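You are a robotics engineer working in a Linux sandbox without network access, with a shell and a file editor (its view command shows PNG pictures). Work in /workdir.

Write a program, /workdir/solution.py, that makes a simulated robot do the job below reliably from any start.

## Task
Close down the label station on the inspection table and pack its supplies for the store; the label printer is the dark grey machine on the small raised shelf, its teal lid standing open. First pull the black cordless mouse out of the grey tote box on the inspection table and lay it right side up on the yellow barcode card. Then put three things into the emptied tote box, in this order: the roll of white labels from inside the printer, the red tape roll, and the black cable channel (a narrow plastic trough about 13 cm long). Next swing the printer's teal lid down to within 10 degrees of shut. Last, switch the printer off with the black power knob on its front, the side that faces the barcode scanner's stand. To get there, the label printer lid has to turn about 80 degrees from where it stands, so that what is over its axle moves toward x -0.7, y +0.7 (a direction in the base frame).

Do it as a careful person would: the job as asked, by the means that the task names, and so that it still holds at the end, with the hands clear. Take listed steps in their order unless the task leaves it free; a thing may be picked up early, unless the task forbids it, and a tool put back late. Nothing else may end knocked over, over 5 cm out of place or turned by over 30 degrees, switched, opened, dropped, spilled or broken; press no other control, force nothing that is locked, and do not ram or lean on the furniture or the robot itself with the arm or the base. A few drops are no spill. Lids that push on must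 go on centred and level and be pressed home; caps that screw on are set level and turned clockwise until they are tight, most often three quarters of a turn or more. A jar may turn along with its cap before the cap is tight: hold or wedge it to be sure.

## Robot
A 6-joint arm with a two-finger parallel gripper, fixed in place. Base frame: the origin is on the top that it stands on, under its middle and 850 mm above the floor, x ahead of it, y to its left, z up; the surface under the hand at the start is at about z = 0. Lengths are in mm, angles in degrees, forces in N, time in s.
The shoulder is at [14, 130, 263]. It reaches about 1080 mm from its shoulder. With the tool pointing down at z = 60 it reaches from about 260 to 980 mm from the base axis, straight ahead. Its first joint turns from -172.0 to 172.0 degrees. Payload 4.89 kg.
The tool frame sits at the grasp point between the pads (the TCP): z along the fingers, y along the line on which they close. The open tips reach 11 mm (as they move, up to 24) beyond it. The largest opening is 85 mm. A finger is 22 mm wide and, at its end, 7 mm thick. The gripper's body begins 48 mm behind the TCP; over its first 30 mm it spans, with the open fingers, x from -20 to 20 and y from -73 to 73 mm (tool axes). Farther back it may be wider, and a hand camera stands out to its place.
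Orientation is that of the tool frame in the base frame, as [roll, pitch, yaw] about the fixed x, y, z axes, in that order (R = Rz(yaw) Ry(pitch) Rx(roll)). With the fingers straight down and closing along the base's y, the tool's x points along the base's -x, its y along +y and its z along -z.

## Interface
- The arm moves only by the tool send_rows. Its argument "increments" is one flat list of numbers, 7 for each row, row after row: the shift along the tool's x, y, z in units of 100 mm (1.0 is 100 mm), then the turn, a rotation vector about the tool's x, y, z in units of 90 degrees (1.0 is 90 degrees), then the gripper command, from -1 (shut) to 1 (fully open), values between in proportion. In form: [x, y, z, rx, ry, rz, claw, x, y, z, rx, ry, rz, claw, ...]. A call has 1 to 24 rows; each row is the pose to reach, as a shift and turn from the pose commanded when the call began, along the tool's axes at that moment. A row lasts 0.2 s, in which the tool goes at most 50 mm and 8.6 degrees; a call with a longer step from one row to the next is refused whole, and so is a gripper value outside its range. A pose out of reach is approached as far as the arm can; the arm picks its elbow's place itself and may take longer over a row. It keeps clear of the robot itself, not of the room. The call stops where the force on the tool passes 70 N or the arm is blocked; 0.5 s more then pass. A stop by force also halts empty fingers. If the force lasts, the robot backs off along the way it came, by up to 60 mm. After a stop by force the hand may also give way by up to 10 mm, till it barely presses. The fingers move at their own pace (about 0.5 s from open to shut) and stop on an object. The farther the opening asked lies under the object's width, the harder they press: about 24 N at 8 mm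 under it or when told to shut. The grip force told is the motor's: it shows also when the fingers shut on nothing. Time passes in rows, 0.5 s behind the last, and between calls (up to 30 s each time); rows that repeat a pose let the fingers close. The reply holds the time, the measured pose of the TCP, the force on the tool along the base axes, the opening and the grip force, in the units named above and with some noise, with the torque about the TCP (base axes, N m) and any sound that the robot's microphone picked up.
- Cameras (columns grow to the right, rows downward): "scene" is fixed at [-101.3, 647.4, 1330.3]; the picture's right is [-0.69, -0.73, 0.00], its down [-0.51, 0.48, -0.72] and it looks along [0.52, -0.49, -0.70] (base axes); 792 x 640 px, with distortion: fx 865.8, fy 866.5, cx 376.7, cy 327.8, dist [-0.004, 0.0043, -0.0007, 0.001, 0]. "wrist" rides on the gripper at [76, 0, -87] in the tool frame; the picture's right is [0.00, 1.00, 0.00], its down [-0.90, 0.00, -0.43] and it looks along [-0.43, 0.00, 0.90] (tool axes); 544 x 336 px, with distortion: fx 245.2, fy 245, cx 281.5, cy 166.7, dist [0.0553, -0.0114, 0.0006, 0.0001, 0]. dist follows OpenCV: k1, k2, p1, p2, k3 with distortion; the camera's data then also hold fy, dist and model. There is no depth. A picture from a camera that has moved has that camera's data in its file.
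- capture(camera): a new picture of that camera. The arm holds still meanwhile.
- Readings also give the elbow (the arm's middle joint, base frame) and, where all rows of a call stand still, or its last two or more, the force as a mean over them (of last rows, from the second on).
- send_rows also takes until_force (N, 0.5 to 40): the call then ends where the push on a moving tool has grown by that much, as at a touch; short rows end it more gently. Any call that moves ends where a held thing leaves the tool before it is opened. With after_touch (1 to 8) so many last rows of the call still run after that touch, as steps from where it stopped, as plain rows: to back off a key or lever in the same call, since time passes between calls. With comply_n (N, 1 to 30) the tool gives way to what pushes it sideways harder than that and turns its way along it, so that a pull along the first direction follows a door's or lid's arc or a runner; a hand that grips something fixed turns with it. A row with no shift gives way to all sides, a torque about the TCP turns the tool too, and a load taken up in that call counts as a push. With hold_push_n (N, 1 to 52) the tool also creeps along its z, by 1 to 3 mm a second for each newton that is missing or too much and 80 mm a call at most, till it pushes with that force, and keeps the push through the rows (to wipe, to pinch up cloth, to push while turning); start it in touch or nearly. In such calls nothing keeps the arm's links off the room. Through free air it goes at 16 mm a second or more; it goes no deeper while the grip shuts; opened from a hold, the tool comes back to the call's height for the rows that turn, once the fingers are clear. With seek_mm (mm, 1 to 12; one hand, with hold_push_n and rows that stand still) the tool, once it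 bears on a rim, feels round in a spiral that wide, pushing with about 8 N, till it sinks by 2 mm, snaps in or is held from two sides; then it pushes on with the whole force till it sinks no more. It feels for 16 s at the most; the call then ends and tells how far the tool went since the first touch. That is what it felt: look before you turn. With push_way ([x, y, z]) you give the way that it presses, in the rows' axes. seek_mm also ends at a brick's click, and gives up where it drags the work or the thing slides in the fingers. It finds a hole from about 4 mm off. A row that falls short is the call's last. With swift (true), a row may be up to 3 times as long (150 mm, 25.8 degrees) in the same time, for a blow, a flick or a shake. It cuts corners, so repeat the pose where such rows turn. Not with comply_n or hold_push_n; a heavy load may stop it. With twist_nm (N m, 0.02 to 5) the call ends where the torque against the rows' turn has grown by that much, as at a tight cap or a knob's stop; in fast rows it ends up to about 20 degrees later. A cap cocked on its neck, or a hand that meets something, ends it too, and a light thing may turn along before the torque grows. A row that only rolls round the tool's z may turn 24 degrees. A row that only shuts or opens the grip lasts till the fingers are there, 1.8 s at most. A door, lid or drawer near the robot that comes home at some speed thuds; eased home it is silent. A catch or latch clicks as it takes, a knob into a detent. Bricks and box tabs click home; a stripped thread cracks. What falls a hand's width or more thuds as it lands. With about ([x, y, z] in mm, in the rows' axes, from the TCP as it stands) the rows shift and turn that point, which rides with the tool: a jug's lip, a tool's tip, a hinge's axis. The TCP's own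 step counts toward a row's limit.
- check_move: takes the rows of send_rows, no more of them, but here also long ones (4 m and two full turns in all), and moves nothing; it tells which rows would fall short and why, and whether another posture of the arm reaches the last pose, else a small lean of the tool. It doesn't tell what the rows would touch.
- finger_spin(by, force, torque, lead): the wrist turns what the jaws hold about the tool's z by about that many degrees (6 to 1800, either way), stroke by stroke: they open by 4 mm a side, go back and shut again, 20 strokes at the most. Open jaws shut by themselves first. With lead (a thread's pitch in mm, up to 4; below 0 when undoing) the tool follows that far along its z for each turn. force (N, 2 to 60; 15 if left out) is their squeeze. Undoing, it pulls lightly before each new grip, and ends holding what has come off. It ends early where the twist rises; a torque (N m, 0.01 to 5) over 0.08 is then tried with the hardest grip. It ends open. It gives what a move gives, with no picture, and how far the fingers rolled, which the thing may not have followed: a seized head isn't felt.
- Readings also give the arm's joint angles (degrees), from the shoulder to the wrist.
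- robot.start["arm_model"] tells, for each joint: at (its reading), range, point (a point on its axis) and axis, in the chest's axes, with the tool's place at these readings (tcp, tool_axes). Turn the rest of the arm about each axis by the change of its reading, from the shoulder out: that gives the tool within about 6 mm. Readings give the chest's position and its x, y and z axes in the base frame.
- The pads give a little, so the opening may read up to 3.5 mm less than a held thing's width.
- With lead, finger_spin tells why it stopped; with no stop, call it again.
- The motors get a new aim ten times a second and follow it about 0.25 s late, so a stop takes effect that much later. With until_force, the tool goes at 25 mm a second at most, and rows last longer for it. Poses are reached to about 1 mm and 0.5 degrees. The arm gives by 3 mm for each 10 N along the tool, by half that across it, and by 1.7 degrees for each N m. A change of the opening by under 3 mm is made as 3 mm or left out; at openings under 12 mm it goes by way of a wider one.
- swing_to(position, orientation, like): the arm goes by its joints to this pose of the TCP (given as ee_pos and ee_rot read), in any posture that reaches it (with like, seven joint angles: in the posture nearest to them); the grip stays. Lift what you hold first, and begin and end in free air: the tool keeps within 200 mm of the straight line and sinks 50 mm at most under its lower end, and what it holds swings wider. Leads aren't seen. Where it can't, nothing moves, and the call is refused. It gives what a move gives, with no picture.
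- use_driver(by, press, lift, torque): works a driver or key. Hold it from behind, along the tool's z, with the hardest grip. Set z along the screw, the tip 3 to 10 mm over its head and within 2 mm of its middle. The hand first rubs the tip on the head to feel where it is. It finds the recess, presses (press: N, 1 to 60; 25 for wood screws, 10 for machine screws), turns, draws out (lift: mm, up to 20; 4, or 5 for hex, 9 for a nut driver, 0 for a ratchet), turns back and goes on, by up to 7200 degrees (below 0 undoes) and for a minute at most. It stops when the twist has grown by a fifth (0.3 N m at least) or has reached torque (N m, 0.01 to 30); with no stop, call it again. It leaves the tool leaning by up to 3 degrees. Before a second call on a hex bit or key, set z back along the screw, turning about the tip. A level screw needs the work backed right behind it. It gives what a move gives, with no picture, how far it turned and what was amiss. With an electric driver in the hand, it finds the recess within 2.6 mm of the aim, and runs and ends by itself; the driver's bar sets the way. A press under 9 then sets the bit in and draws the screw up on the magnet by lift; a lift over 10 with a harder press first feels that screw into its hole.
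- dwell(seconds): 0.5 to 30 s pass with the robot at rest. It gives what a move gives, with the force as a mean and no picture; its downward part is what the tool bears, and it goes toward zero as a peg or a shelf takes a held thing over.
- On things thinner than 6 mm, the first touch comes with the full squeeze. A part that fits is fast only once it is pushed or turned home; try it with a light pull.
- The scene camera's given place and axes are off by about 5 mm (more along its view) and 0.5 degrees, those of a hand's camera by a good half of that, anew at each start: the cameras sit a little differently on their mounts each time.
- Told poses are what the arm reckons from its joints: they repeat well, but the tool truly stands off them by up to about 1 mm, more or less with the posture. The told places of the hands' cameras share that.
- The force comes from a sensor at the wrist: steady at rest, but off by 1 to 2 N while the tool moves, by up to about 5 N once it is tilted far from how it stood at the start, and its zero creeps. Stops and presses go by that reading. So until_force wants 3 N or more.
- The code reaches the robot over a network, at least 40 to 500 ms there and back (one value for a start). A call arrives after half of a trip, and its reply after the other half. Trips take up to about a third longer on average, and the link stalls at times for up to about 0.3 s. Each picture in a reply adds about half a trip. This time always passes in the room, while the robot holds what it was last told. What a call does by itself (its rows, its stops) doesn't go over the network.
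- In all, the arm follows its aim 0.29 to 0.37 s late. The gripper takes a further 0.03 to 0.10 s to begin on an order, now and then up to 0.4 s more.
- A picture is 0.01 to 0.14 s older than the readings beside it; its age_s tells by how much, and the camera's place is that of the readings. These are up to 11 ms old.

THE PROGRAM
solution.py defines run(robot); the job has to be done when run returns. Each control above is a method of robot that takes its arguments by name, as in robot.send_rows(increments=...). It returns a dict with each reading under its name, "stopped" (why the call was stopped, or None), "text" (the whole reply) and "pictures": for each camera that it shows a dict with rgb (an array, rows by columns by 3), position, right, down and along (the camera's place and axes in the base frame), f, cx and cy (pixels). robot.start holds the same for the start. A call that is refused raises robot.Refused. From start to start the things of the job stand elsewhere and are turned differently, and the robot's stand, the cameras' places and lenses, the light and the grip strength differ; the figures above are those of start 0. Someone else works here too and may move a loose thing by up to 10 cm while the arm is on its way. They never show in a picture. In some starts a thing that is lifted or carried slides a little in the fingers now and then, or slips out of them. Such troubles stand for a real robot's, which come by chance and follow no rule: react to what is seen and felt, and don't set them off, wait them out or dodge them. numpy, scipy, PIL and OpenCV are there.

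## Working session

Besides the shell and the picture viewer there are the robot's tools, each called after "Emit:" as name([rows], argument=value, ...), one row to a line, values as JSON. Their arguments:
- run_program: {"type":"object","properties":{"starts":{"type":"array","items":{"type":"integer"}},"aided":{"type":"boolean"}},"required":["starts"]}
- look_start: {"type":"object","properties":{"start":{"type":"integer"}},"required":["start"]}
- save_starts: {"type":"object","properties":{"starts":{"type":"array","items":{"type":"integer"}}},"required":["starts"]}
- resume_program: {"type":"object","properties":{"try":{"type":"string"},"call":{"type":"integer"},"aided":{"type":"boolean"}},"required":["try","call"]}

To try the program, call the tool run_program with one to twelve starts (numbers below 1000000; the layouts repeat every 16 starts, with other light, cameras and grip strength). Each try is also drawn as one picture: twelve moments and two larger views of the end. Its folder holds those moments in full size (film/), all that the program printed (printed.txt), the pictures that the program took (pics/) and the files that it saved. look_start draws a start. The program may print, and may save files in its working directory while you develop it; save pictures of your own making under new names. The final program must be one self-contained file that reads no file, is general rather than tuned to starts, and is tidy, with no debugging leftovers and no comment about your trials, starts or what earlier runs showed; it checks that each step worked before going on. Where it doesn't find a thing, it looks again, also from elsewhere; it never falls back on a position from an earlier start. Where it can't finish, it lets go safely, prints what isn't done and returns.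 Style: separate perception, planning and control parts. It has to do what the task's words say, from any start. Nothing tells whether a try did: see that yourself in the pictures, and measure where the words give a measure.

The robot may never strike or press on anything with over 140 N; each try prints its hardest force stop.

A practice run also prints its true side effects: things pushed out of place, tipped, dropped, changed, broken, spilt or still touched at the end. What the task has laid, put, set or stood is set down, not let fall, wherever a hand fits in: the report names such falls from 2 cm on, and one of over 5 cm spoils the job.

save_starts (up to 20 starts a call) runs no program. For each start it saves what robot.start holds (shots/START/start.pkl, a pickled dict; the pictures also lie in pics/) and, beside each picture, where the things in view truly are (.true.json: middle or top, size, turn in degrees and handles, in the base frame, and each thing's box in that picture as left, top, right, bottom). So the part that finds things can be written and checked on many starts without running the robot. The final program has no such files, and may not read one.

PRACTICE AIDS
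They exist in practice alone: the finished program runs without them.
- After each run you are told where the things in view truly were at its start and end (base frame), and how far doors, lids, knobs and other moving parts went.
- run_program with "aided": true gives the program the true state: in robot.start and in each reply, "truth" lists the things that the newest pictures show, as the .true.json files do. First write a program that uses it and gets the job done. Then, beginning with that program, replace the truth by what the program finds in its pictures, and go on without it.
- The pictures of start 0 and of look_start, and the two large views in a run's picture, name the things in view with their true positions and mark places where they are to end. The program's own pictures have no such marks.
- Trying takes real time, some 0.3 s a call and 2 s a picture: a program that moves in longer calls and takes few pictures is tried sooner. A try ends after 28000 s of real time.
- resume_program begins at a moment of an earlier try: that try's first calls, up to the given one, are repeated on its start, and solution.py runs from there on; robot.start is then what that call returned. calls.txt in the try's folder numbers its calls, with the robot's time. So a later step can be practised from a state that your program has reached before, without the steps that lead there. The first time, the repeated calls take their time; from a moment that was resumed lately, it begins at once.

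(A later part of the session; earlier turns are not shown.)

```bash
cd /workdir && cat parts/d_plan.py
```

```text
# ======================================================================================
# Planning: the station's shape, views, grips, and the moves at the printer
# ======================================================================================

def station_blocks(printer):
    """The fixed furniture, in the frame of the printer that is part of it."""
    monitor = [((-205, 47, 502), (-181, 600, 818)), ((-185, 120, 540), (-145, 460, 770))]
    gantry = [((-153, 162, 0), (-107, 208, 1300)), ((-153, -1500, 897), (-107, 208, 1300))]
    shelf = [((-227, -177, 174), (87, 167, 201)), ((-211, -160, 145), (71, 167, 180))]
    machine = [((-151, -138, 200), (79, 138, 286)), ((-151, -138, 280), (-79, 138, 381), 12),
               ((-165, -106, 299), (-150, -74, 331))]
    cradle = [((-50, 37, 280), (50, 44, 325)), ((-50, -44, 280), (50, -37, 325))]
    parts_bin = [((-30, -30, 0), (195, 150, 130))]
    clamp = [((-262, -525, 0), (-216, -478, 23)), ((-272, -521, 0), (-206, -492, 5)),
             ((-259, -474, 0), (-221, -455, 60)), ((-225, -474, 0), (-200, -455, 36))]
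    scanner = [block(printer @ upright((-452, 50, 0), -125), (-70, -42, 105), (64, 42, 278)),
               block(printer, (-485, 10, 0), (-375, 120, 20))]
    return [block(printer, *box) for box in monitor + gantry + shelf + machine + cradle + parts_bin + clamp] + scanner


def lid_blocks(printer, angle, handle=True):
    boxes = [((-6, -141, -5), (157, 141, 3)), ((147, -141, -107), (157, 141, 3)),
             ((-3, -141, -107), (157, -133, 3)), ((-3, 133, -107), (157, 141, 3))]
    return [block(printer @ lid_frame(angle), *box) for box in boxes + [((150, -54, -29), (199, 54, -14))] * handle]


def tote_blocks(tote):
    walls = [((-151, -101, 0), (151, -88, 100)), ((-151, 88, 0), (151, 101, 100)),
             ((-151, -101, 0), (-138, 101, 100)), ((138, -101, 0), (151, 101, 100))]
    return [block(tote, *wall) for wall in walls]


TOTE_FLOOR, TOTE_INSIDE = 4.0, np.array([138.0, 88.0])
TABLE_MIDDLE, TABLE_HALF = np.array([-90.0, -400.0, 0.0]), np.array([540.0, 580.0])
SURVEY_SPOTS = [(150, -230, 0), (-60, -500, 0), (-20, -220, 0), (290, -130, 0), (220, -480, 0), (-260, -600, 0),
                (0, -760, 0), (-330, -90, 0), (-480, -280, 0), (-90, -60, 0), (280, -760, 0)]
PANEL_EYES = [((-400, -230, 450), 50), ((-340, -30, 390), 20), ((-290, -220, 320), 20), ((-320, -80, 340), 20),
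              ((-380, -130, 420), 20), ((-330, -270, 400), 20)]
LID_EYES = [(-30, -410, 500), (-120, -380, 560), (40, -400, 420)]
KNOB_EYES = [(-320, -70, 290), (-330, -110, 320), (-300, -40, 310)]
NO_CLUTTER = np.zeros((0, 3))

# A thing in one way of resting: its size, its width between the fingers, the places along it where it can be taken,
# how high over its foot the finger tips then are (None for a wheel, which is taken by its faces at any angle), how far
# it stands out beyond the edges of its look, and how deep the finger tips sink in to slide it (None if they mustn't).
Shape = namedtuple("Shape", "look size width offsets tip_height margin dip", defaults=(None,) * 5)
MOUSE = Shape(MOUSE_UPRIGHT, (110, 60, 34), 60, (0, -12, 12), 4, 1.5, 0)
MOUSE_ON_BACK = MOUSE._replace(look=MOUSE_UPTURNED, offsets=(-32, 32), tip_height=8, margin=8)
ROLL = Shape(ROLL_LYING, (77, 60, 77), 60, (0,), None, 3)
TAPE = Shape(TAPE_FLAT, (68, 68, 19), 68, (0,), 3, 1, 17)
CHANNEL = Shape(CHANNEL_FLAT, (130, 39, 24), 26, (-21, 21), 3, 6, 22)
TOTE = Shape(TOTE_OPEN, (300, 200, 100))
CARD = Shape(CARD_FLAT, (100, 65, 1))
FALLEN_ROLL = [ROLL._replace(look=ROLL_ON_WHITE), Shape(ROLL_ON_END, (77, 77, 60), 77, (0,), 32, 1)]
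FALLEN_TAPE = [Shape(TAPE_ON_EDGE, (68, 19, 68), 19, (0,), None, 1)]
FALLEN_CHANNEL = [CHANNEL._replace(look=CHANNEL_UPTURNED, dip=0),
                  Shape(CHANNEL_ON_SIDE, (130, 24, 39), 14, (-21, 21), 8, 6, 0)]

Grip = namedtuple("Grip", "tool tilt cost")
Landing = namedtuple("Landing", "cost index tool hover")
Pick = namedtuple("Pick", "grip landing awkward")
DOWN = np.diag([-1.0, 1.0, -1.0])
HOVER = 135.0
AXLE_BEYOND_TCP = 32.0


def shape_block(shape, where, grown=0.0):
    half = np.array(shape.size) / 2 + grown
    return block(where @ pose(shape.size[2] / 2 * EZ), -half, half, min(shape.size) / 5)


def foot_down(shape, where):
    """The same room taken by a thing, with its top and foot swapped if it lies upside down."""
    return where @ pose(shape.size[2] * EZ, turn(EX, 180)) if where[2, 2] < -0.3 else where


def outline_points(shape, where):
    return place(where, np.c_[rectangle(*shape.size[:2], min(shape.size[:2]) / 5), np.full(8, shape.size[2])])


def load_balls(shape, grip):
    points = shape.look.edges.thinned(48).point
    return np.c_[place(inverse(grip.tool), points), np.full(len(points), shape.margin)]


def opening_for(shape):
    return min(85, max(shape.width + 22, shape.size[1] + 10))


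def release_opening(shape):
    return min(85, shape.width + 12)


def is_wheel(shape):
    return shape.tip_height is None


def grips(shape):
    """Tool poses in the thing's frame, with the fingers closing level across it."""
    found = []
    for yaw in range(0, 360, 180 if shape.look.period else 15):
        for tilt in (0, 10, -10, 20, -20, 32, -32, 45, -45, 58, -58):
            rotation = turn(EZ, yaw) @ turn(EY, tilt) @ DOWN
            z = rotation[:, 2]
            for offset in shape.offsets:
                if is_wheel(shape):
                    tcp = shape.size[2] / 2 * EZ - AXLE_BEYOND_TCP * z
                else:
                    tip = offset * EX + (shape.tip_height + 11 * np.hypot(*z[:2])) * EZ + 8 * z * (1, 1, 0)
                    tcp = tip - tip_reach(shape.width) * z
                found.append(Grip(pose(tcp, rotation), tilt, 0.12 * abs(tilt) + 0.25 * abs(offset)))
    return found


def leant(shape, grip, lean):
    """A grip tipped sideways, for the wrist to pass an obstacle. The thing rolls square to the pads as they shut."""
    pivot = grip.tool[:3, 3] + (tip_reach(shape.width) - 5) * grip.tool[:3, 2]
    rolled = swung(pivot, np.cross(grip.tool[:3, 1], EZ), lean) @ grip.tool
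    return shifted(rolled, shape.width / 2 * abs(np.sin(np.radians(lean))) * EZ)


def places_on_card(card):
    """Poses for the mouse with their costs: the nearer to the card's middle and line, the better."""
    spots = [(x, y, yaw) for x in range(-28, 29, 7) for y in range(-20, 21, 5) for yaw in range(0, 360, 15)]
    poses = np.array([card @ upright((x, y, 1), yaw) for x, y, yaw in spots])
    return poses, np.array([0.02 * x * x + 0.04 * y * y + 8 * abs(np.sin(np.radians(yaw))) for x, y, yaw in spots])


def places_to_turn_over(planner, middle):
    """Poses for an upturned mouse, with their costs: on one end and past upright, so that it tips onto its foot.

    That takes a slanting grip. For any other grip there are level poses, in which the slanting one has room.
    """
    spots = [(x, y, yaw) for x in range(-60, 61, 20) for y in range(-60, 61, 20) for yaw in range(0, 360, 15)]
    level = np.array([middle @ upright((x, y, 0), yaw) for x, y, yaw in spots])
    costs = np.array([0.15 * np.hypot(x, y) for x, y, _ in spots])
    leaning = [level @ pose((40, 0, 56), turn(EY, -118) @ turn(EZ, end)) @ pose((0, 0, -17)) for end in (0, 180)]
    slanting = next(grip for grip in grips(MOUSE_ON_BACK) if grip.tilt == -32)
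    room = np.min([planner.clearance(planner.kin.solve(level @ backed(slanting.tool, distance)), landing=True)
                   for distance in (0, HOVER / 2, HOVER)], axis=0)
    return np.concatenate([*leaning, level]), np.r_[costs, costs, costs + 30 + 4 * tightness(room - 5)]


def places_in_tote(tote, shape, wanted, tape=None):
    """Poses in the tote with their costs: the nearer to the wanted place along it, the better.

    Should there be no room on its floor, the tape, if its pose is given, serves as a shelf.
    """
    yaws = range(0, 360, 90 if is_wheel(shape) else 30)
    spots = [(x, y, yaw) for x in range(-102, 103, 6) for y in range(-50, 51, 10) for yaw in yaws]
    poses = [tote @ upright((x, y, TOTE_FLOOR), yaw) for x, y, yaw in spots]
    costs = [(0.3 if abs(wanted) > 50 else 0.12) * abs(x - wanted) + 0.02 * abs(y) for x, y, _ in spots]
    if tape is not None:
        shelf = shifted(tape, (TAPE.size[2] + shape.margin + 6) * EZ)
        poses += [shelf @ upright((x, y, 0), yaw) for x, y in [(0, 0), *circle(9, 8)] for yaw in range(0, 360, 15)]
    return np.array(poses), np.r_[costs, [20.0] * (len(poses) - len(costs))]


def places_on_table(middle):
    spots = [(x, y, yaw) for x in range(-100, 101, 25) for y in range(-100, 101, 25) for yaw in range(0, 360, 45)]
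    return np.array([upright(middle + (x, y, 0), yaw) for x, y, yaw in spots]), np.zeros(len(spots))


def tightness(clearance):
    return np.where(clearance < 1.5, np.inf, np.maximum(15 - clearance, 0) ** 2 / 10)


def landings(planner, tools, costs, clutter, reference, height=HOVER):
    """Yields the tool poses that can be reached from above, about the cheapest first, each with its hover pose."""
    tips = tools[:, None, :3, 3] + planner.tips[:, :3] @ tools[:, :3, :3].transpose(0, 2, 1)
    room = (room_among(planner.blocks, tips) - planner.tips[:, 3]).min(axis=1)
    q = planner.kin.solve(tools)
    costs = costs + 0.01 * joint_distance(q, reference)
    if len(clutter):
        apart = spatial.cKDTree(clutter[:, :2]).query(tips[..., :2], distance_upper_bound=30)[0] - planner.tips[:, 3]
        costs = costs + np.clip(12 - np.where(tips[..., 2] < 28, apart, 30).min(axis=1), 0, 12) ** 2 / 8
    hovers = np.array([tools, tools])
    hovers[0, :, 2, 3] += height
    hovers[1, :, :3, 3] -= height * np.minimum(tools[:, :3, 2], (1, 1, -0.65))
    usable = ~np.isnan(planner.kin.solve(hovers)[:, 0]).reshape(2, -1)
    usable &= tools[:, 2, 2] < [[-0.93], [0]]
    kept = np.flatnonzero((room > 1.5) & ~np.isnan(q[:, 0]) & usable.any(axis=0))
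    kept, bounds, ready = kept[np.argsort(costs[kept] + tightness(room[kept]))], np.zeros(0), []
    while np.isfinite(bounds).sum() < 60 and len(bounds) < len(kept):
        batch = kept[len(bounds):][:1200]
        bounds = np.r_[bounds, costs[batch] + tightness(planner.clearance(q[batch], landing=True))]
    for bound, k in sorted(zip(bounds, kept))[:120]:
        ready.sort(key=lambda landing: -landing.cost)
        while ready and ready[-1].cost <= bound:
            yield ready.pop()
        if np.isinf(bound):
            break
        options = [(n + tightness(planner.path_clearance([tools[k], *line(tools[k], hover, 8)], landing=True)), hover)
                   for n, hover in enumerate(hovers[:, k]) if usable[n, k] and planner.path_clearance([hover]) > 5]
        cost, hover = min(options, key=lambda option: option[0], default=(np.inf, None))
        if np.isfinite(cost):
            ready.append(Landing(costs[k] + cost, k, tools[k], hover))
    yield from sorted(ready, key=lambda landing: landing.cost)


def touches(shape, where):
    """Poses of the shut hand with its tips' lowest edge just over a thing's top, and their costs."""
    points = place(where, shape.look.edges.point)
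    highest = points[points[:, 2] > points[:, 2].max() - 8].mean(axis=0)
    top = where @ pose(shape.size[2] * EZ) if is_level(where) else upright(highest + 4 * EZ, 0)
    poses, costs = [], []
    for tilt in (0, 12, 24, 34, 42, 48, 54, 60):
        for yaw, spin in product(range(0, 360, 15 if tilt else 360), range(0, 360, 30)):
            rotation = turn(EZ, yaw) @ turn(EY, tilt) @ DOWN @ turn(EZ, spin)
            edge = rotation @ np.r_[(11, 7) * np.clip(-3 * rotation[2, :2], -1, 1), tip_reach(0)]
            for offset in (0, 30, -30, 52, -52) if shape.size[0] > 120 and is_level(where) else (0,):
                poses.append(top @ pose((offset, 0, 6) - edge, rotation))
                costs.append(0.05 * tilt + 0.03 * abs(offset))
    return np.array(poses), np.array(costs)


def freer_places(blocks, shape, where, clutter):
    """Level shifts along which a thing can slide to where the hand has more room over it, the best first."""
    shifts = np.array([np.r_[step, 0] for distance in (30, 55, 80, 105, 135) for step in circle(distance, 24)])
    edges = place(where, shape.look.edges.thinned(32).point)
    swept = edges + np.linspace(0.2, 1, 5)[:, None, None, None] * shifts[:, None]
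    column = where[:3, 3] + shifts[:, None] + np.arange(60, 400, 40)[:, None] * EZ
    free = room_among(blocks, swept).min(axis=(0, 2))
    room = room_among(blocks, column).min(axis=1)
    costs = 0.15 * np.linalg.norm(shifts, axis=1) - np.minimum(room, 85) - 4 * np.minimum(free, 3)
    if len(clutter):
        costs += 25 * (spatial.cKDTree(clutter[:, :2]).query(swept[..., :2])[0].min(axis=(0, 2)) < 6)
    return shifts[np.argsort(costs)[:8]]


def camera_turns(sides):
    """Turns of a camera that put what it faced above the middle of its picture, and to the given sides."""
    return np.array([pose((0, 0, 0), turn(EZ, roll) @ turn(EY, side) @ turn(EX, -up))
                     for roll in range(0, 360, 20) for up in (4, 14, 24) for side in sides])


def eyes_over(target, distance, wanted=(0, 0)):
    """Places to look down on a point from, each with a cost: how far it is off the wanted lean and bearing."""
    angles = [wanted, (0, 0), *product((18, 36, 54), range(0, 360, 45))]
    best, *ways = (turn(EZ, bearing) @ turn(EY, lean) @ EZ for lean, bearing in angles)
    return [(target + distance * way, 12 * np.linalg.norm(way - best)) for way in ways]


def eyes_near(frame, eye, cost_per_mm=0.05):
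    shifts = np.array([(0, 0, 0), (0, -30, 0), (0, 0, 30), (-30, 0, 0), (-25, -50, 40)])
    return [(place(frame, eye + shift), cost_per_mm * np.linalg.norm(shift)) for shift in shifts]


def ranked_views(planner, hand_camera, screens, eyes, points, reference, margin, sides):
    """Tool poses from which the hand camera sees most of the points, the best first."""
    turns, tools, costs, open_rays = camera_turns(sides) @ inverse(hand_camera.pose), [], [], []
    for eye, cost in eyes:
        free = distance_to_blocks(eye, unit(points - eye), screens) > np.linalg.norm(points - eye, axis=1) - 8
        tools += list(tool_pose(eye, points.mean(axis=0) - eye, np.array([0.8, 0.6, 0.01])) @ turns)
        costs += [cost] * len(turns)
        open_rays += [free] * len(turns)
    tools = np.array(tools)
    local = (points - tools[:, None, :3, 3]) @ tools[:, :3, :3]
    seen = (hand_camera.shows(local) & np.array(open_rays)).mean(axis=1)
    border = np.abs(2 * hand_camera.project(local) / hand_camera.size - 1).max(axis=(1, 2))
    q = planner.kin.solve(tools)
    clearance = planner.clearance(q)
    costs = (np.array(costs) + 60 * (1 - seen) + 6 * np.minimum(border, 1) + 0.03 * joint_distance(q, reference)
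             + 0.3 * np.maximum(margin + 15 - clearance, 0))
    return [tools[k] for k in np.argsort(costs) if clearance[k] >= margin and seen[k] > 0.3]


# Stations of the tool in the printer's frame: x, y, z, then its lean sideways, its pitch from straight down, its yaw.
WAY_TO_WINDOW = np.array([(-200, -90, 480, 40, 60, 0), (-85, -20, 470, 40, 52, 0), (-58, 0, 409, 4, 62, 0)], float)


def station_poses(frame, stations):
    flat = np.reshape(stations, (-1, 6))
    poses = stacked(flat[:, :3], Rotation.from_euler("xyz", flat[:, 3:] * (1, -1, 1) + (180, 0, 0), degrees=True))
    return (frame @ poses).reshape(np.shape(stations)[:-1] + (4, 4))


def stations_of(poses):
    angles = Rotation.from_matrix(poses[:, :3, :3]).as_euler("xyz", degrees=True)
    return np.c_[poses[:, :3, 3], wrap(angles - (180, 0, 0)) * (1, -1, 1)]


def way_to_roll(kinematics, blocks, printer, roll):
    """Tool poses from the window between the printer's head and its lid to a grip on the roll, or None.

    Two stations and the grip's angles are varied at random, round after round, toward the widest clearance.
    A roll that is wedged aslant is met halfway; the pads square it up as they shut.
    """
    axle, window = inverse(printer) @ roll @ pose(ROLL.size[2] / 2 * EZ), WAY_TO_WINDOW[-1]
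    axle = axle @ upright((0, 0, 0), 180 * (axle[0, 0] < 0))
    slant = np.degrees(np.arcsin(axle[2, 1]))
    axle = axle @ pose((0, 0, 0), turn(EX, -slant / 2)) @ pose(-0.16 * slant * EY)
    blocks = [b for b in blocks if block_distance(place(printer, window[:3]), b) < 260]
    hand = Planner(kinematics, blocks + [shape_block(ROLL, roll, -3)], opening_for(ROLL))
    rims = Edges.prism(circle(38), -29, 29, 1, 16).moved(shifted(ON_SIDE, AXLE_BEYOND_TCP * EZ)).point

    def ways(choices):
        pointed = station_poses(np.eye(4), np.c_[np.zeros((len(choices), 3)), choices[:, 12:]])
        own = stations_of(pointed @ pose(-AXLE_BEYOND_TCP * EZ))
        near, grip = (stations_of(station_poses(axle, s)) for s in (own + choices[:, 6:12], own))
        corners = [window + 0 * grip, (window + grip) / 2 + choices[:, :6], near, grip]
        stations = [a + s * (b - a) for a, b in zip(corners, corners[1:]) for s in np.arange(1, 6) / 5]
        return station_poses(printer, np.stack(stations, axis=1))

    def clearances(poses):
        points = poses[..., None, :3, 3] + rims @ np.swapaxes(poses[..., :3, :3], -1, -2)
        free = hand.clearance(kinematics.solve(poses)).reshape(poses.shape[:-2])
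        return free, room_among(blocks, points).min(axis=-1)

    usual = np.array([7, 0, -2, 0, 3, 0, -3, 0, 12, 0, 6, 0, 0, 30, 0], float)
    scale = np.array([8, 8, 8, 4, 6, 4, 6, 4, 5, 3, 5, 3, 3, 8, 3], float)
    mean, spread, random = usual, scale, np.random.default_rng(0)
    for _ in range(14):
        choices = mean + spread * random.standard_normal((60, 15))
        free, free_load = clearances(ways(choices))
        costs = (np.logaddexp.reduce(-np.c_[free, free_load + 6] / 2.5, axis=1)
                 + np.square((choices - usual) / scale) @ np.r_[[0.01] * 12, 0.1, 0.01, 0.1])
        best = choices[np.argsort(costs)[:10]]
        mean, spread = best.mean(axis=0), 0.6 * spread + 0.4 * best.std(axis=0)
    way = ways(mean[None])[0]
    free, free_load = clearances(way)
    return list(way) if free.min() > 0 and free_load.min() > min(free_load[-1], 0) - 4 else None


LID_HANDLE = np.array([191.5, 0, -21.4])
LID_PULLED = 25
HANDLE_OPENING, KNOB_OPENING = 40, 28


def way_of_handle(kinematics, printer, start):
    """Lid angles from start down, and for each the tool with its fingers on either side of the handle bar."""
    angles = np.linspace(start, LID_PULLED, 2 + int((start - LID_PULLED) / 2))

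    def grip(angle, lean):
        pointing = turn(EY, -np.interp(angle, (25, 40, 60, 85), (60, 52, 42, 32))) @ -EZ
        square = tool_pose(place(lid_frame(angle), LID_HANDLE), pointing, np.cross(EY, pointing))
        return printer @ backed(square @ pose((0, 0, 0), turn(EY, -lean)), 10)

    def clearance(angle, lean):
        blocks = station_blocks(printer) + lid_blocks(printer, angle, handle=False)
        return Planner(kinematics, blocks, HANDLE_OPENING).path_clearance([grip(angle, lean)])

    best = max((25, 32, 18, 40), key=lambda lean: min(8, *(clearance(angle, lean) for angle in angles[::3])))
    return angles, [grip(angle, best) for angle in angles]


def way_of_push(kinematics, printer, start):
    """Lid angles from over start to past shut, and for each the tool with its shut finger tips on the lid's top."""
    angles = np.linspace(start + 4, -4, 23)
    spots = [place(lid_frame(angle), (125, 70, 0)) for angle in angles]
    ways = [[printer @ backed(tool_pose(spot, (0.3, 0.15, -1), turn(EZ, yaw) @ EY), tip_reach(0)) for spot in spots]
            for yaw in (0, 45, -45, 180)]
    planner = Planner(kinematics, station_blocks(printer), 0)
    return angles, max(ways, key=lambda way: min(planner.path_clearance(way), 25))


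def way_of_knob(kinematics, blocks, printer, start):
    """Tool poses in the printer's frame that turn the knob off, tilted in its blade's plane to pass over the shelf."""
    def grip(angle, tilt):
        blade = knob_pointer(angle)
        pointing = np.cos(np.radians(tilt)) * EX - np.sin(np.radians(tilt)) * blade
        upper_corner = 23.5 * pointing + 11 * np.cross(pointing, np.cross(blade, EX))
        return tool_pose(KNOB + 2 * blade - upper_corner, pointing, np.cross(blade, EX))

    angles = np.linspace(start, KNOB_OFF, 2 + int(abs(start - KNOB_OFF) / 4))
    ways = np.array([[grip(angle, tilt) for angle in angles] for tilt in (38, 42, 34, 46)])
    planner = Planner(kinematics, blocks, KNOB_OPENING)
    return max(ways, key=lambda way: min(planner.path_clearance([printer @ backed(t, 6) for t in way]), 6))
```

```bash
cd /workdir && sed -n 305,378p parts/f_task.py; cat tools/lib.py; cat tools/ed.py
```

```text
                if not in_printer and is_placed():
                    return
        raise Failure(f"the {thing.name} could not be brought to the {target.name} ({trouble})")

    # ---- picking up

    def fetch(self, thing, places, missed_before):
        """Takes a thing where it was last seen, or else looks for it. One that lies awkwardly is slid clear first."""
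        station = self.station
        if thing.pose is not None and self.pick(thing, places, insist=False):
            return
        picture = station.locate_with_holder(thing)
        for _ in range(2):
            plan = self.plan_pick(thing, places, NO_CLUTTER)
            is_easy = plan and not plan.awkward and not missed_before
            if is_easy or not self.slide_out(thing, station.clutter(picture, thing)):
                break
            picture, missed_before = station.locate_with_holder(thing), False
        self.pick(thing, places, insist=True)

    def pick(self, thing, places, insist):
        """Takes a thing from where it rests; False if it was not there, lies awkwardly or the grip missed."""
        station = self.station
        self.arm.set_opening(opening_for(thing.shape))
        plan = self.plan_pick(thing, places, NO_CLUTTER)
        if plan and plan.awkward and not insist:
            return False
        for _ in range(4):
            if not plan or not station.travel(plan.landing.hover):
                break
            picture, before = self.arm.picture("wrist"), thing.position
            if not (insist or station.still_there(picture, station.tote)):
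                station.locate_tote()
                return False
            if not (station.notice(picture, thing, before) or insist) or np.linalg.norm(thing.position - before) > 25:
                return False
            self.arm.set_opening(opening_for(thing.shape))
            plan = self.plan_pick(thing, places, station.clutter(picture, thing))
            if plan and np.all(np.less(separation(self.arm.tool, plan.landing.hover), (15, 8))):
                break
        if plan and station.travel(plan.landing.hover):
            return self.take(thing, plan.grip, plan.landing)
        if insist:
            raise NoRoom("the hand has no room to take it")
        return False

    def plan_pick(self, thing, places, clutter):
        """The grip that is best both for taking the thing and for setting it down, or None."""
        shape, goals = thing.shape, places()
        options = [(k, grip, lean) for k, grip in enumerate(grips(shape)) for lean in (0, 4, -4, 8, -8)]
        planner = Planner(self.arm.kin, self.station.blocks(thing), opening_for(shape))
        tools = thing.pose @ np.array([leant(shape, grip, lean) for _, grip, lean in options])
        costs = np.array([grip.cost + 0.025 * shape.width * abs(lean) for _, grip, lean in options])
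        lowest_tips = (tools[:, 2, :3] @ finger_balls(shape.width)[:, :3].T).min(axis=1) + tools[:, 2, 3]
        costs[lowest_tips < 5 + TOTE_FLOOR * self.station.in_tote(thing.position)] = np.inf
        best, least, later = None, np.inf, {}
        for landing in landings(planner, tools, costs, clutter, self.arm.joints):
            if landing.cost + min([12, *later.values()]) > least + 3:
                break
            number, grip, _ = options[landing.index]
            kind = number if shape.look.period else grip.tilt
            if kind not in later:
                onward = next(self.landings_for(thing, grip, goals, NO_CLUTTER), None)
                later[kind] = onward.cost if onward else self.NO_LANDING
            if landing.cost + later[kind] < least:
                least = landing.cost + later[kind]
                best = Pick(grip, landing, landing.cost > self.AWKWARD or later[kind] == self.NO_LANDING)
        return best

    def take(self, thing, grip, landing):
        station = self.station
        if station.move([landing.tool], 6, until_force=8) and self.close_on(thing, grip):
            station.move([shifted(landing.tool, 4 * EZ), partway(landing.tool, landing.hover, 0.25)], 5)
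            station.move([landing.hover], 15)
import sys,glob,json,os;sys.path.insert(0,'/workdir/tools')
import dev,numpy as np,cv2
for f in sorted(glob.glob('/workdir/parts/[a-z]_*.py')): exec(compile(open(f).read(),f,'exec'),globals())
def Sof(s):
    R,o=dev.station(s);return pose(o,R)
def tool_of(d):
    # tool pose from told wrist camera
    R=Rotation.from_matrix(np.column_stack([d['right'],d['down'],d['along']])).as_matrix()
    a=np.radians(25.5);C=pose((76,0,-87),np.column_stack([EY,[-np.cos(a),0,-np.sin(a)],[-np.sin(a),0,np.cos(a)]]))
    return pose(d['position'],R)@inverse(C)
def wpic(path,gap=85,mount=np.eye(4)):
    d=dev.loadpic(path);b=moved_balls(tool_of(d),np.vstack([body_balls(gap),finger_balls(gap)]));p=Picture(d,Camera.told_pose(d)@mount,b);p.rgb=d['rgb'];p.path=path;return p
def draw(p,items,sc=2,gamma=.6):
    im=cv2.resize((255*(p.rgb/255.)**gamma).astype(np.uint8),None,fx=sc,fy=sc,interpolation=cv2.INTER_CUBIC)
    for edges,colour,T in items:
        m=match_edges(p,edges,colour,T,2)
        for uv,o,s,px in zip(p.project(m.point),m.offset,m.strength,m.pixel):
            cv2.circle(im,tuple((((uv+.5)*sc-.5)*16).astype(int).tolist()),20,(0,255,0) if s>.3 and abs(o)<1.5+1.2*px else (255,0,255),-1,cv2.LINE_AA,4)
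    return im
def bundle(model,x0,sx,groups,colour='light',iters=(8,5,3,2,2,2),sm=(2.5,.3),sp=(.5,.05),fixed=None):
    """groups: list of (pictures, true pose); returns x, per group (pose error, mount)"""
    x=np.array(x0,float);n=len(x);G=len(groups);tot=np.zeros(n+9*G);T=[g[1].copy() for g in groups]
    spread=np.r_[sx,np.tile([sp[0],sp[0],np.radians(sp[1])]+[sm[0]]*3+[np.radians(sm[1])]*3,G)]
    for reach in iters:
        E=model(x);dE=[(model(x+1e-4*np.eye(n)[i]).point-E.point)/1e-4 for i in range(n)];J=[];r=[];W=[];PX=[]
        for g,(ps,_) in enumerate(groups):
            for p in ps:
                pts,ac,act=(v[0] for v in E.seen_from(p.eye,T[g][None]));sh=act&p.shows(pts);m=match_edges(p,E,colour,T[g],reach)
                j=np.zeros((sh.sum(),n+9*G))
                for i in range(n): j[:,i]=np.sum(dE[i][sh]@T[g][:3,:3].T*m.across,axis=1)
                o=n+9*g;j[:,o:o+3]=np.c_[m.across[:,:2],np.cross(m.point-T[g][:3,3],m.across)[:,2]]
                j[:,o+3:o+9]=-np.c_[m.across@p.pose[:3,:3],np.cross(m.point-p.eye,m.across)@p.pose[:3,:3]]
                J.append(j);r.append(m.offset);W.append(m.strength);PX.append(m.pixel)
        J,r,W,PX=map(np.concatenate,(J,r,W,PX));st=np.zeros(len(tot))
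        for _ in range(6):
            w=W/PX**2/(1+((r-J@st)/np.maximum(PX,reach/4))**2);H=(J.T*w)@J+np.diag(spread**-2.);st=np.linalg.solve(H,(J.T*w)@r-tot/spread**2)
        tot+=st;x+=st[:n]
        for g,(ps,_) in enumerate(groups):
            s=st[n+9*g:n+9*g+9];T[g]=shifted(swung(T[g][:3,3],EZ,np.degrees(s[2]))@T[g],(s[0],s[1],0));c=pose(s[3:6],Rotation.from_rotvec(s[6:]).as_matrix())
            for p in ps: p.pose=p.pose@c
    print('median px',np.median(abs(r/PX)).round(2),'x',x.round(1).tolist(),'sd',np.sqrt(np.diag(np.linalg.inv(H))[:n]).round(1).tolist())
    out=tot[n:].reshape(G,9).copy();out[:,[2,6,7,8]]=np.degrees(out[:,[2,6,7,8]]);return x,out,T
np.set_printoptions(suppress=True,linewidth=200,legacy='1.25')
def spic(s,path=None,start=None):
    st=start or dev.load_start(s);d=st['pictures']['scene'];kin=Kinematics(st);q=np.delete(st['joint angles'],2)
    c,r=kin.arm_balls(q);b=moved_balls(kin.forward(q)[0],body_balls(85));p=Picture(d,Camera.told_pose(d),np.vstack([np.c_[c[0],r],b]));p.rgb=d['rgb'];return p
def tpose(s,name):
    S=Sof(s)
    if name=='cable channel' and s%16==0: return S@upright((138,-123,0),-14)
    for c in('scene','wrist'):
        for t in json.load(open(f'/workdir/shots/{s%16}/pics/000_{c}.true.json'))['things']:
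            if t['name']==name:
                p=np.array(t.get('centre',t.get('top')),float)
                if name=='tape roll' and np.linalg.norm(place(inverse(S),p)[:2]-(356,-470))<20: continue
                p[2]=4 if name=='cordless mouse' else 0
                return upright(p,t['yaw']+90*(name=='cordless mouse'))
def err(T,U,period=180):
    e=inverse(U)@T;return f'({e[0,3]:.1f},{e[1,3]:.1f},{wrap(yaw_of(e),period) if period else 0:.1f})'

def picfile(run,n):
    calls=[int(l.split()[0]) for l in open(f'/workdir/runs/{run}/calls.txt') if 'capture' in l and l.split()[0].isdigit()]
    files=[f for f in sorted(glob.glob(f'/workdir/runs/{run}/pics/*.png')) if '/000_' not in f]
    return files[len(files)-len(calls)+calls.index(n)]
def RP(run,n,gap=85,mount=np.eye(4)): return wpic(picfile(run,n),gap,mount)
def mount_of(run):
    import re
    l=[x for x in open(f'/workdir/runs/{run}/log.txt') if 'refit_printer' in x][:4][-1];v=[float(x) for x in re.findall(r'-?\d+\.\d*',l.split('base')[1])]
    return upright((v[0],v[1],0),v[2]),pose(v[3:6],Rotation.from_rotvec(v[6:9],degrees=True).as_matrix())
def sub(f,a,b):
    f='/workdir/parts/'+{'a':'a_geom','b':'b_see','z':'b_z','c':'c_kin','d':'d_plan','e':'e_arm','f':'f_task'}[f]+'.py' if len(f)==1 else f
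    s=open(f).read(); assert s.count(a)==1,(f,s.count(a),a); open(f,'w').write(s.replace(a,b))
def cut(f,a,b,new):
    f='/workdir/parts/'+{'a':'a_geom','b':'b_see','z':'b_z','c':'c_kin','d':'d_plan','e':'e_arm','f':'f_task'}[f]+'.py' if len(f)==1 else f
    s=open(f).read(); assert s.count(a)==1,(f,s.count(a),a); i=s.index(a); j=s.index(b,i) if b else len(s); open(f,'w').write(s[:i]+new+s[j:])
```

```bash
cd /workdir && cat parts/b_see.py; cat parts/e_arm.py
```

```text
# ======================================================================================
# Perception: pictures, edge models, and fitting the one to the other
# ======================================================================================

class Camera:
    """A lens at a place: where points fall in its picture, and which of them the robot or a block hides."""

    COARSE = 4

    def __init__(self, data, where, robot_balls):
        self.pose = where
        self.focal, self.centre = np.array([data["f"], data.get("fy", data["f"])]), np.array([data["cx"], data["cy"]])
        self.dist = np.array(data.get("dist", np.zeros(5)), float)
        self.size = np.array(data["rgb"].shape[1::-1])
        columns, rows = np.meshgrid(*[np.arange(0, n + self.COARSE, self.COARSE) for n in self.size])
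        self.grid = self.rays(np.stack([columns, rows], axis=-1))
        self.depth = self.robot_depth = self._ball_depth(robot_balls)

    @staticmethod
    def told_pose(data):
        axes = np.column_stack([data["right"], data["down"], data["along"]])
        return pose(data["position"], Rotation.from_matrix(axes).as_matrix())

    @property
    def eye(self):
        return self.pose[:3, 3]

    def rays(self, pixels):
        flat = ((np.asarray(pixels, float) - self.centre) / self.focal).reshape(-1, 1, 2)
        flat = cv2.undistortPoints(flat, np.eye(3), self.dist)[:, 0]
        return unit(np.c_[flat, np.ones(len(flat))] @ self.pose[:3, :3].T).reshape(np.shape(pixels)[:-1] + (3,))

    def project(self, points):
        local = (points - self.eye) @ self.pose[:3, :3]
        x, y = (np.clip(local[..., k] / np.maximum(local[..., 2], 1e-3), -1.8, 1.8) for k in (0, 1))
        k1, k2, p1, p2, k3 = self.dist
        r2 = x * x + y * y
        gain = 1 + r2 * (k1 + r2 * (k2 + r2 * k3))
        bent = [x * gain + 2 * p1 * x * y + p2 * (r2 + 2 * x * x), y * gain + 2 * p2 * x * y + p1 * (r2 + 2 * y * y)]
        return np.stack(bent, axis=-1) * self.focal + self.centre

    def shows(self, points):
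        pixels = self.project(points)
        inside = np.all((pixels > 3) & (pixels < self.size - 4), axis=-1)
        cells = np.rint(np.clip(pixels, 0, self.size - 1) / self.COARSE).astype(int)
        return inside & (np.linalg.norm(points - self.eye, axis=-1) < self.depth[cells[..., 1], cells[..., 0]] + 8)

    def screened(self, blocks):
        """From now on, whatever lies behind these blocks counts as hidden."""
        self.depth = np.minimum(self.robot_depth, distance_to_blocks(self.eye, self.grid, blocks))
        return self

    def _ball_depth(self, balls):
        depth = np.full(self.grid.shape[:2], np.inf)
        for centre, radius in zip(balls[:, :3] - self.eye, balls[:, 3] + 2):
            if np.linalg.norm(centre) > radius + 15:
                along = self.grid @ centre
                met = (along > 0) & (centre @ centre - along ** 2 < radius ** 2)
                depth[met] = np.minimum(depth[met], along[met] - radius)
        return depth


class Picture(Camera):
    """A camera with the colour maps of its picture, balanced on the white table."""

    def __init__(self, data, where, robot_balls):
        super().__init__(data, where, robot_balls)
        rgb = cv2.GaussianBlur(data["rgb"].astype(np.float32), (0, 0), 0.7)
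        level = rgb.mean(axis=2)
        r, g, b = np.moveaxis(rgb / np.median(rgb[level >= np.percentile(level, 80)], axis=0), 2, 0)
        self.maps = {"light": np.minimum((r + g + b) / 3, 1.3),
                     "red": np.clip(1.8 * (r - np.maximum(g, b)) / (r + 0.15), 0, 1),
                     "yellow": np.clip(1.8 * (np.minimum(r, g) - b) / (g + 0.2), 0, 1),
                     "teal": np.clip(4.0 * (np.minimum(g, b) - r) / (g + 0.05), 0, 1)}

    def sample(self, colour, points):
        pixels = self.project(points)
        return ndimage.map_coordinates(self.maps[colour], [pixels[..., 1], pixels[..., 0]], order=1, mode="nearest")


def distance_to_blocks(origin, rays, blocks):
    """How far rays from one point run until they meet a block."""
    columns = rays.reshape(-1, 3).T
    least = np.full(columns.shape[1], np.inf)
    for frame, half, rounding in blocks:
        start, way = place(inverse(frame), origin), frame[:3, :3].T @ columns + 1e-9
        a, b = ((side * (half + rounding) - start)[:, None] / way for side in (-1, 1))
        near, far = np.minimum(a, b).max(axis=0), np.maximum(a, b).min(axis=0)
        least = np.where((near < far) & (near > 0), np.minimum(least, near), least)
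    return least.reshape(rays.shape[:-1])


def rectangle(length, width, chamfer=0.0):
    x, y, c = length / 2, width / 2, chamfer
    corners = [(x, c - y), (x, y - c), (x - c, y), (c - x, y), (-x, y - c), (-x, c - y), (c - x, -y), (x - c, -y)]
    return np.array(corners if chamfer else corners[::2], float)


def circle(radius, corners=16):
    angles = 2 * np.pi * np.arange(corners) / corners
    return radius * np.column_stack([np.cos(angles), np.sin(angles)])


class Edges:
    """Points on the edges of a model, each with the normals of the two faces that meet there.

    A point of a mark is seen while its first face is; any other only where it lies on the silhouette.
    Its sign is 1 where the inside is higher in the colour map than the outside, and -1 where it is lower.
    """

    def __init__(self, rows):
        self.rows = np.array(rows, float).reshape(-1, 11)
        self.point, self.first, self.second = self.rows[:, 0:3], self.rows[:, 3:6], self.rows[:, 6:9]
        self.is_mark, self.sign = self.rows[:, 9] > 0, self.rows[:, 10]

    def __add__(self, other):
        return Edges(np.vstack([self.rows, other.rows]))

    def moved(self, t):
        turned = [normal @ t[:3, :3].T for normal in (self.first, self.second)]
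        return Edges(np.column_stack([place(t, self.point), *turned, self.rows[:, 9:]]))

    def thinned(self, count):
        return Edges(self.rows[np.unique(np.linspace(0, len(self.rows) - 1, count).astype(int))])

    @staticmethod
    def _round(corners, step):
        for a, b in zip(corners, np.roll(corners, -1, axis=0)):
            n = max(1, round(np.linalg.norm(b - a) / step))
            for s in (np.arange(n) + 0.5) / n:
                yield a + s * (b - a), np.cross(unit([*(b - a), 0]), EZ)

    @classmethod
    def mark(cls, corners, height, sign, step=5.0):
        """The border of a level patch."""
        return cls([[*p, height, *EZ, *out, 1, sign] for p, out in cls._round(corners, step)])

    @classmethod
    def collars(cls, corners, low, high, sign, step=6.0):
        """The two borders of a band round an upright prism."""
        return cls([[*p, z, *out, *face, 1, sign]
                    for z, face in ((low, -EZ), (high, EZ)) for p, out in cls._round(corners, step)])

    @classmethod
    def rims(cls, corners, low, high, sign, step=6.0):
        """The edges round the two ends of an upright prism."""
        return cls([[*p, z, *face, *out, 0, sign]
                    for z, face in ((low, -EZ), (high, EZ)) for p, out in cls._round(corners, step)])

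    @classmethod
    def flanks(cls, corners, low, high, sign, step=6.0):
        """The upright edges of a prism."""
        sides = np.array([out for _, out in cls._round(corners, np.inf)])
        return cls([[*p, z, *a, *b, 0, sign] for z in np.arange(low + step, high - step / 2, step)
                    for p, a, b in zip(corners, np.roll(sides, 1, axis=0), sides)])

    @classmethod
    def prism(cls, *shape):
        return cls.rims(*shape) + cls.flanks(*shape)

    @classmethod
    def hull(cls, layers, sign, step=6.0):
        """The edges of the convex solid round level outlines, each given with its height."""
        solid, rows = spatial.ConvexHull([(*p, height) for corners, height in layers for p in corners]), []
        for face, k in np.ndindex(solid.neighbors.shape):
            first, second = solid.equations[[face, solid.neighbors[face, k]], :3]
            a, b = solid.points[np.delete(solid.simplices[face], k)]
            if face < solid.neighbors[face, k] and first @ second < 0.999:
                n = max(1, round(np.linalg.norm(b - a) / step))
                rows += [[*(a + s * (b - a)), *first, *second, 0, sign] for s in (np.arange(n) + 0.5) / n]
        return cls(rows)

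    def tapered(self, slope):
        """The same box with its walls drawn in toward its foot."""
        rows = self.rows.copy()
        rows[:, :2] -= slope * (self.point[:, 2].max() - self.point[:, 2:]) * (self.first + self.second)[:, :2]
        rows[:, [5, 8]] -= slope * (rows[:, [5, 8]] == 0)
        return Edges(rows)

    def seen_from(self, eye, poses):
        """For each pose: the points, the way across each edge to its higher side, and which points are edges."""
        rotations = poses[:, :3, :3].transpose(0, 2, 1)
        points = self.point @ rotations + poses[:, None, :3, 3]
        view = unit((eye - poses[:, None, :3, 3]) @ poses[:, :3, :3] - self.point)
        a, b = np.sum(view * self.first, axis=-1), np.sum(view * self.second, axis=-1)
        outward = unit((a[..., None] * self.second - b[..., None] * self.first) * np.sign(a)[..., None] + 1e-9)
        return points, -self.sign[:, None] * outward @ rotations, np.where(self.is_mark, a > 0.2, a * b < 0)


def step_strength(colour, high, low):
    return np.clip((high - low) / (high + (0.08 if colour == "light" else 0.3)) / 0.45, -1, 1)


def all_round(values, across, counted):
    """A mean over the edge points in which the side of the model that agrees least weighs half."""
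    sides = (unit(across[..., :2] + 1e-9) @ circle(1, 8).T > 0.8) & counted[..., None]
    counts = sides.sum(axis=-2)
    means = np.sum(values[..., None] * sides, axis=-2) / np.maximum(counts, 1)
    mean = np.sum(values * counted, axis=-1) / np.maximum(counted.sum(axis=-1), 1)
    return (mean + np.minimum(np.where(counts >= 2, means, 1).min(axis=-1), mean)) / 2


def contrast(picture, edges, colour, poses, reach):
    """For each pose: how well the picture shows the model's edges, from 0 to 1, with a leeway of reach."""
    scores = []
    for batch in np.array_split(poses, 1 + len(poses) // 1000):
        points, across, active = edges.seen_from(picture.eye, batch)
        shown = active & picture.shows(points)
        strength = np.zeros(shown.shape)
        sides = (picture.sample(colour, points[shown] + s * across[shown]) for s in (reach, -reach))
        strength[shown] = step_strength(colour, *sides)
        share = shown.sum(axis=1) / np.maximum(active.sum(axis=1), 1)
        scores.append(all_round(strength, across, shown) * np.minimum(share / 0.8, 1))
    return np.concatenate(scores)


Matches = namedtuple("Matches", "point across offset strength pixel share")


def match_edges(picture, edges, colour, where, reach):
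    """Looks across each visible edge of a model, up to reach mm, for the step in the picture that belongs to it."""
    points, across, active = (v[0] for v in edges.seen_from(picture.eye, where[None]))
    shown = active & picture.shows(points)
    points, across = points[shown], across[shown]
    pixel = np.linalg.norm(points - picture.eye, axis=1) / picture.focal[0]
    spacing = np.maximum(pixel / 2, reach / 16)
    offsets = np.arange(-24, 25) * spacing[:, None]
    profile = picture.sample(colour, points[:, None] + offsets[..., None] * across[:, None])
    slope = np.gradient(profile, axis=1)
    limit = np.maximum(reach, 2.5 * pixel)[:, None]
    nearness = (1 - (offsets / limit) ** 2 / 2) * (np.abs(offsets) <= limit)
    k = 4 + np.argmax((slope * nearness)[:, 4:-4], axis=1)
    n = np.arange(len(k))
    before, peak, after = slope[n, k - 1], slope[n, k], slope[n, k + 1]
    between = np.clip((after - before) / np.maximum(2 * (2 * peak - before - after), 1e-6), -0.5, 0.5)
    strength = np.maximum(step_strength(colour, profile[n, k + 4], profile[n, k - 4]), 0)
    share = shown.sum() / max(active.sum(), 1)
    return Matches(points, across, offsets[n, k] + between * spacing, strength, pixel, share)


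def support(matches):
    """How far the picture bears out a model's visible edges, from 0 to 1."""
    if len(matches.point) < 8:
        return 0.0
    leeway = 1.3 + 1.2 * matches.pixel + 0.008 * np.linalg.norm(np.ptp(matches.point, axis=0))
    good = np.minimum(2.5 * matches.strength, 1) * (np.abs(matches.offset) < leeway)
    return float(all_round(good, matches.across, np.ones(len(good), bool)))


def adjust(pictures, edges, colour, where, reaches=(10, 6, 3, 2), mount_spread=None, level=True):
    """Slides and turns a model until it lies on its edges in all the pictures; unless level, it may tilt and rise too.

    With mount_spread (mm, degrees), the camera's place on its mount is fitted as well, and the pictures are
    corrected by it. Returns the model's pose and that correction.
    """
    mount, total, fixed = np.eye(4), np.zeros(12), 1e-6
    shift_spread, turn_spread = mount_spread or (fixed, fixed)
    model_spread = (300, 300, fixed, fixed, fixed, 2) if level else (30, 30, 30, 0.5, 0.5, 0.5)
    spread = np.r_[model_spread, [shift_spread] * 3, [np.radians(turn_spread)] * 3]
    for reach in reaches:
        found = [match_edges(picture, edges, colour, where, reach) for picture in pictures]
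        slopes = np.vstack([np.c_[m.across, np.cross(m.point - where[:3, 3], m.across),
                                  -m.across @ p.pose[:3, :3], -np.cross(m.point - p.eye, m.across) @ p.pose[:3, :3]]
                            for m, p in zip(found, pictures)])
        offsets, weights, pixels = np.hstack([[m.offset, m.strength, m.pixel] for m in found])
        step = np.zeros(12)
        for _ in range(6):
            w = weights / pixels ** 2 / (1 + ((offsets - slopes @ step) / np.maximum(pixels, reach / 4)) ** 2)
            step = np.linalg.solve((slopes.T * w) @ slopes + np.diag(spread ** -2.0),
                                   (slopes.T * w) @ offsets - total / spread ** 2)
        total += step
        where = pose(where[:3, 3] + step[:3], Rotation.from_rotvec(step[3:6]).as_matrix() @ where[:3, :3])
        if mount_spread:
            change = pose(step[6:9], Rotation.from_rotvec(step[9:]).as_matrix())
            mount = mount @ change
            for picture in pictures:
                picture.pose = picture.pose @ change
    return where, mount


# ======================================================================================
# Control: rows, travel, the fingers and the cameras
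# ======================================================================================

class Failure(Exception):
    """A step can't be finished."""


class NotFound(Failure):
    """A thing is not seen, wherever the robot looks."""


class NoRoom(Failure):
    """A thing can't be taken where it is believed to be."""


class Slipped(Exception):
    """The held thing has left the fingers."""


class Arm:
    """Sends tool poses to the robot, takes its pictures and keeps its last reading."""

    ROWS_PER_CALL = 24
    LONGEST_ROW = (45.0, 8.0)

    def __init__(self, robot):
        self.robot, self.reading = robot, robot.start
        self.kin = Kinematics(robot.start)
        self.opening = float(min(self.gap, 85))
        self.lens = robot.start["pictures"]["wrist"]
        self.told_mount = inverse(self.tool) @ Camera.told_pose(self.lens)
        self.mount_error = np.eye(4)

    @property
    def tool(self):
        rotation = Rotation.from_euler("xyz", self.reading["ee_rot"], degrees=True)
        return pose(self.reading["ee_pos"], rotation.as_matrix())

    @property
    def joints(self):
        return np.delete(self.reading["joint angles"], 2)

    @property
    def gap(self):
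        return self.reading["finger_gap"]

    def _send(self, poses, **guards):
        here, rows = inverse(self.tool), []
        for step in (here @ t for t in poses):
            twist = Rotation.from_matrix(step[:3, :3]).as_rotvec(degrees=True)
            rows += [*step[:3, 3] / 100, *twist / 90, self.opening / 42.5 - 1]
        self.reading = self.robot.send_rows(increments=[float(value) for value in rows], **guards)
        return not self.reading["stopped"]

    def follow(self, poses, step=25.0, step_turn=5.0, **guards):
        """Moves through the poses in rows of at most step and step_turn; False if the robot stopped on the way."""
        rows = polyline([self.tool, *poses], step, step_turn) + [poses[-1]]
        while rows:
            rows = line(self.tool, rows[0], *self.LONGEST_ROW) + rows[1:]
            if not self._send(rows[:self.ROWS_PER_CALL], **guards):
                return False
            rows = rows[self.ROWS_PER_CALL:]
        return True

    def follow_joints(self, route, pace):
        """Moves along closely spaced joint angles, at a share of the longest rows."""
        step, step_turn = pace * np.array(self.LONGEST_ROW)
        poses, kept = self.kin.forward(route), [self.tool]
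        for this, following in zip(poses, poses[1:]):
            distance, angle = separation(kept[-1], following)
            if distance > step or angle > step_turn:
                kept.append(this)
        return self.follow(kept[1:] + [poses[-1]] * 2, *self.LONGEST_ROW)

    def set_opening(self, opening):
        if opening != self.opening:
            self.opening = float(opening)
            self._send([self.tool] * 3)

    def hand_camera(self):
        """The hand's camera in the tool's frame."""
        return Camera(self.lens, self.told_mount @ self.mount_error, self._hand_balls())

    def first_picture(self, camera):
        return self._developed(camera, self.robot.start["pictures"][camera])

    def picture(self, camera):
        return self._developed(camera, self.robot.capture(camera=camera)["pictures"][camera])

    def _developed(self, camera, data):
        balls = moved_balls(self.tool, self._hand_balls())
        if camera == "wrist":
            return Picture(data, Camera.told_pose(data) @ self.mount_error, balls)
        centres, radii = self.kin.arm_balls(self.joints)
        return Picture(data, Camera.told_pose(data), np.vstack([balls, np.c_[centres[0], radii]]))

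    def _hand_balls(self):
        return np.vstack([body_balls(self.gap), finger_balls(self.gap)])
```

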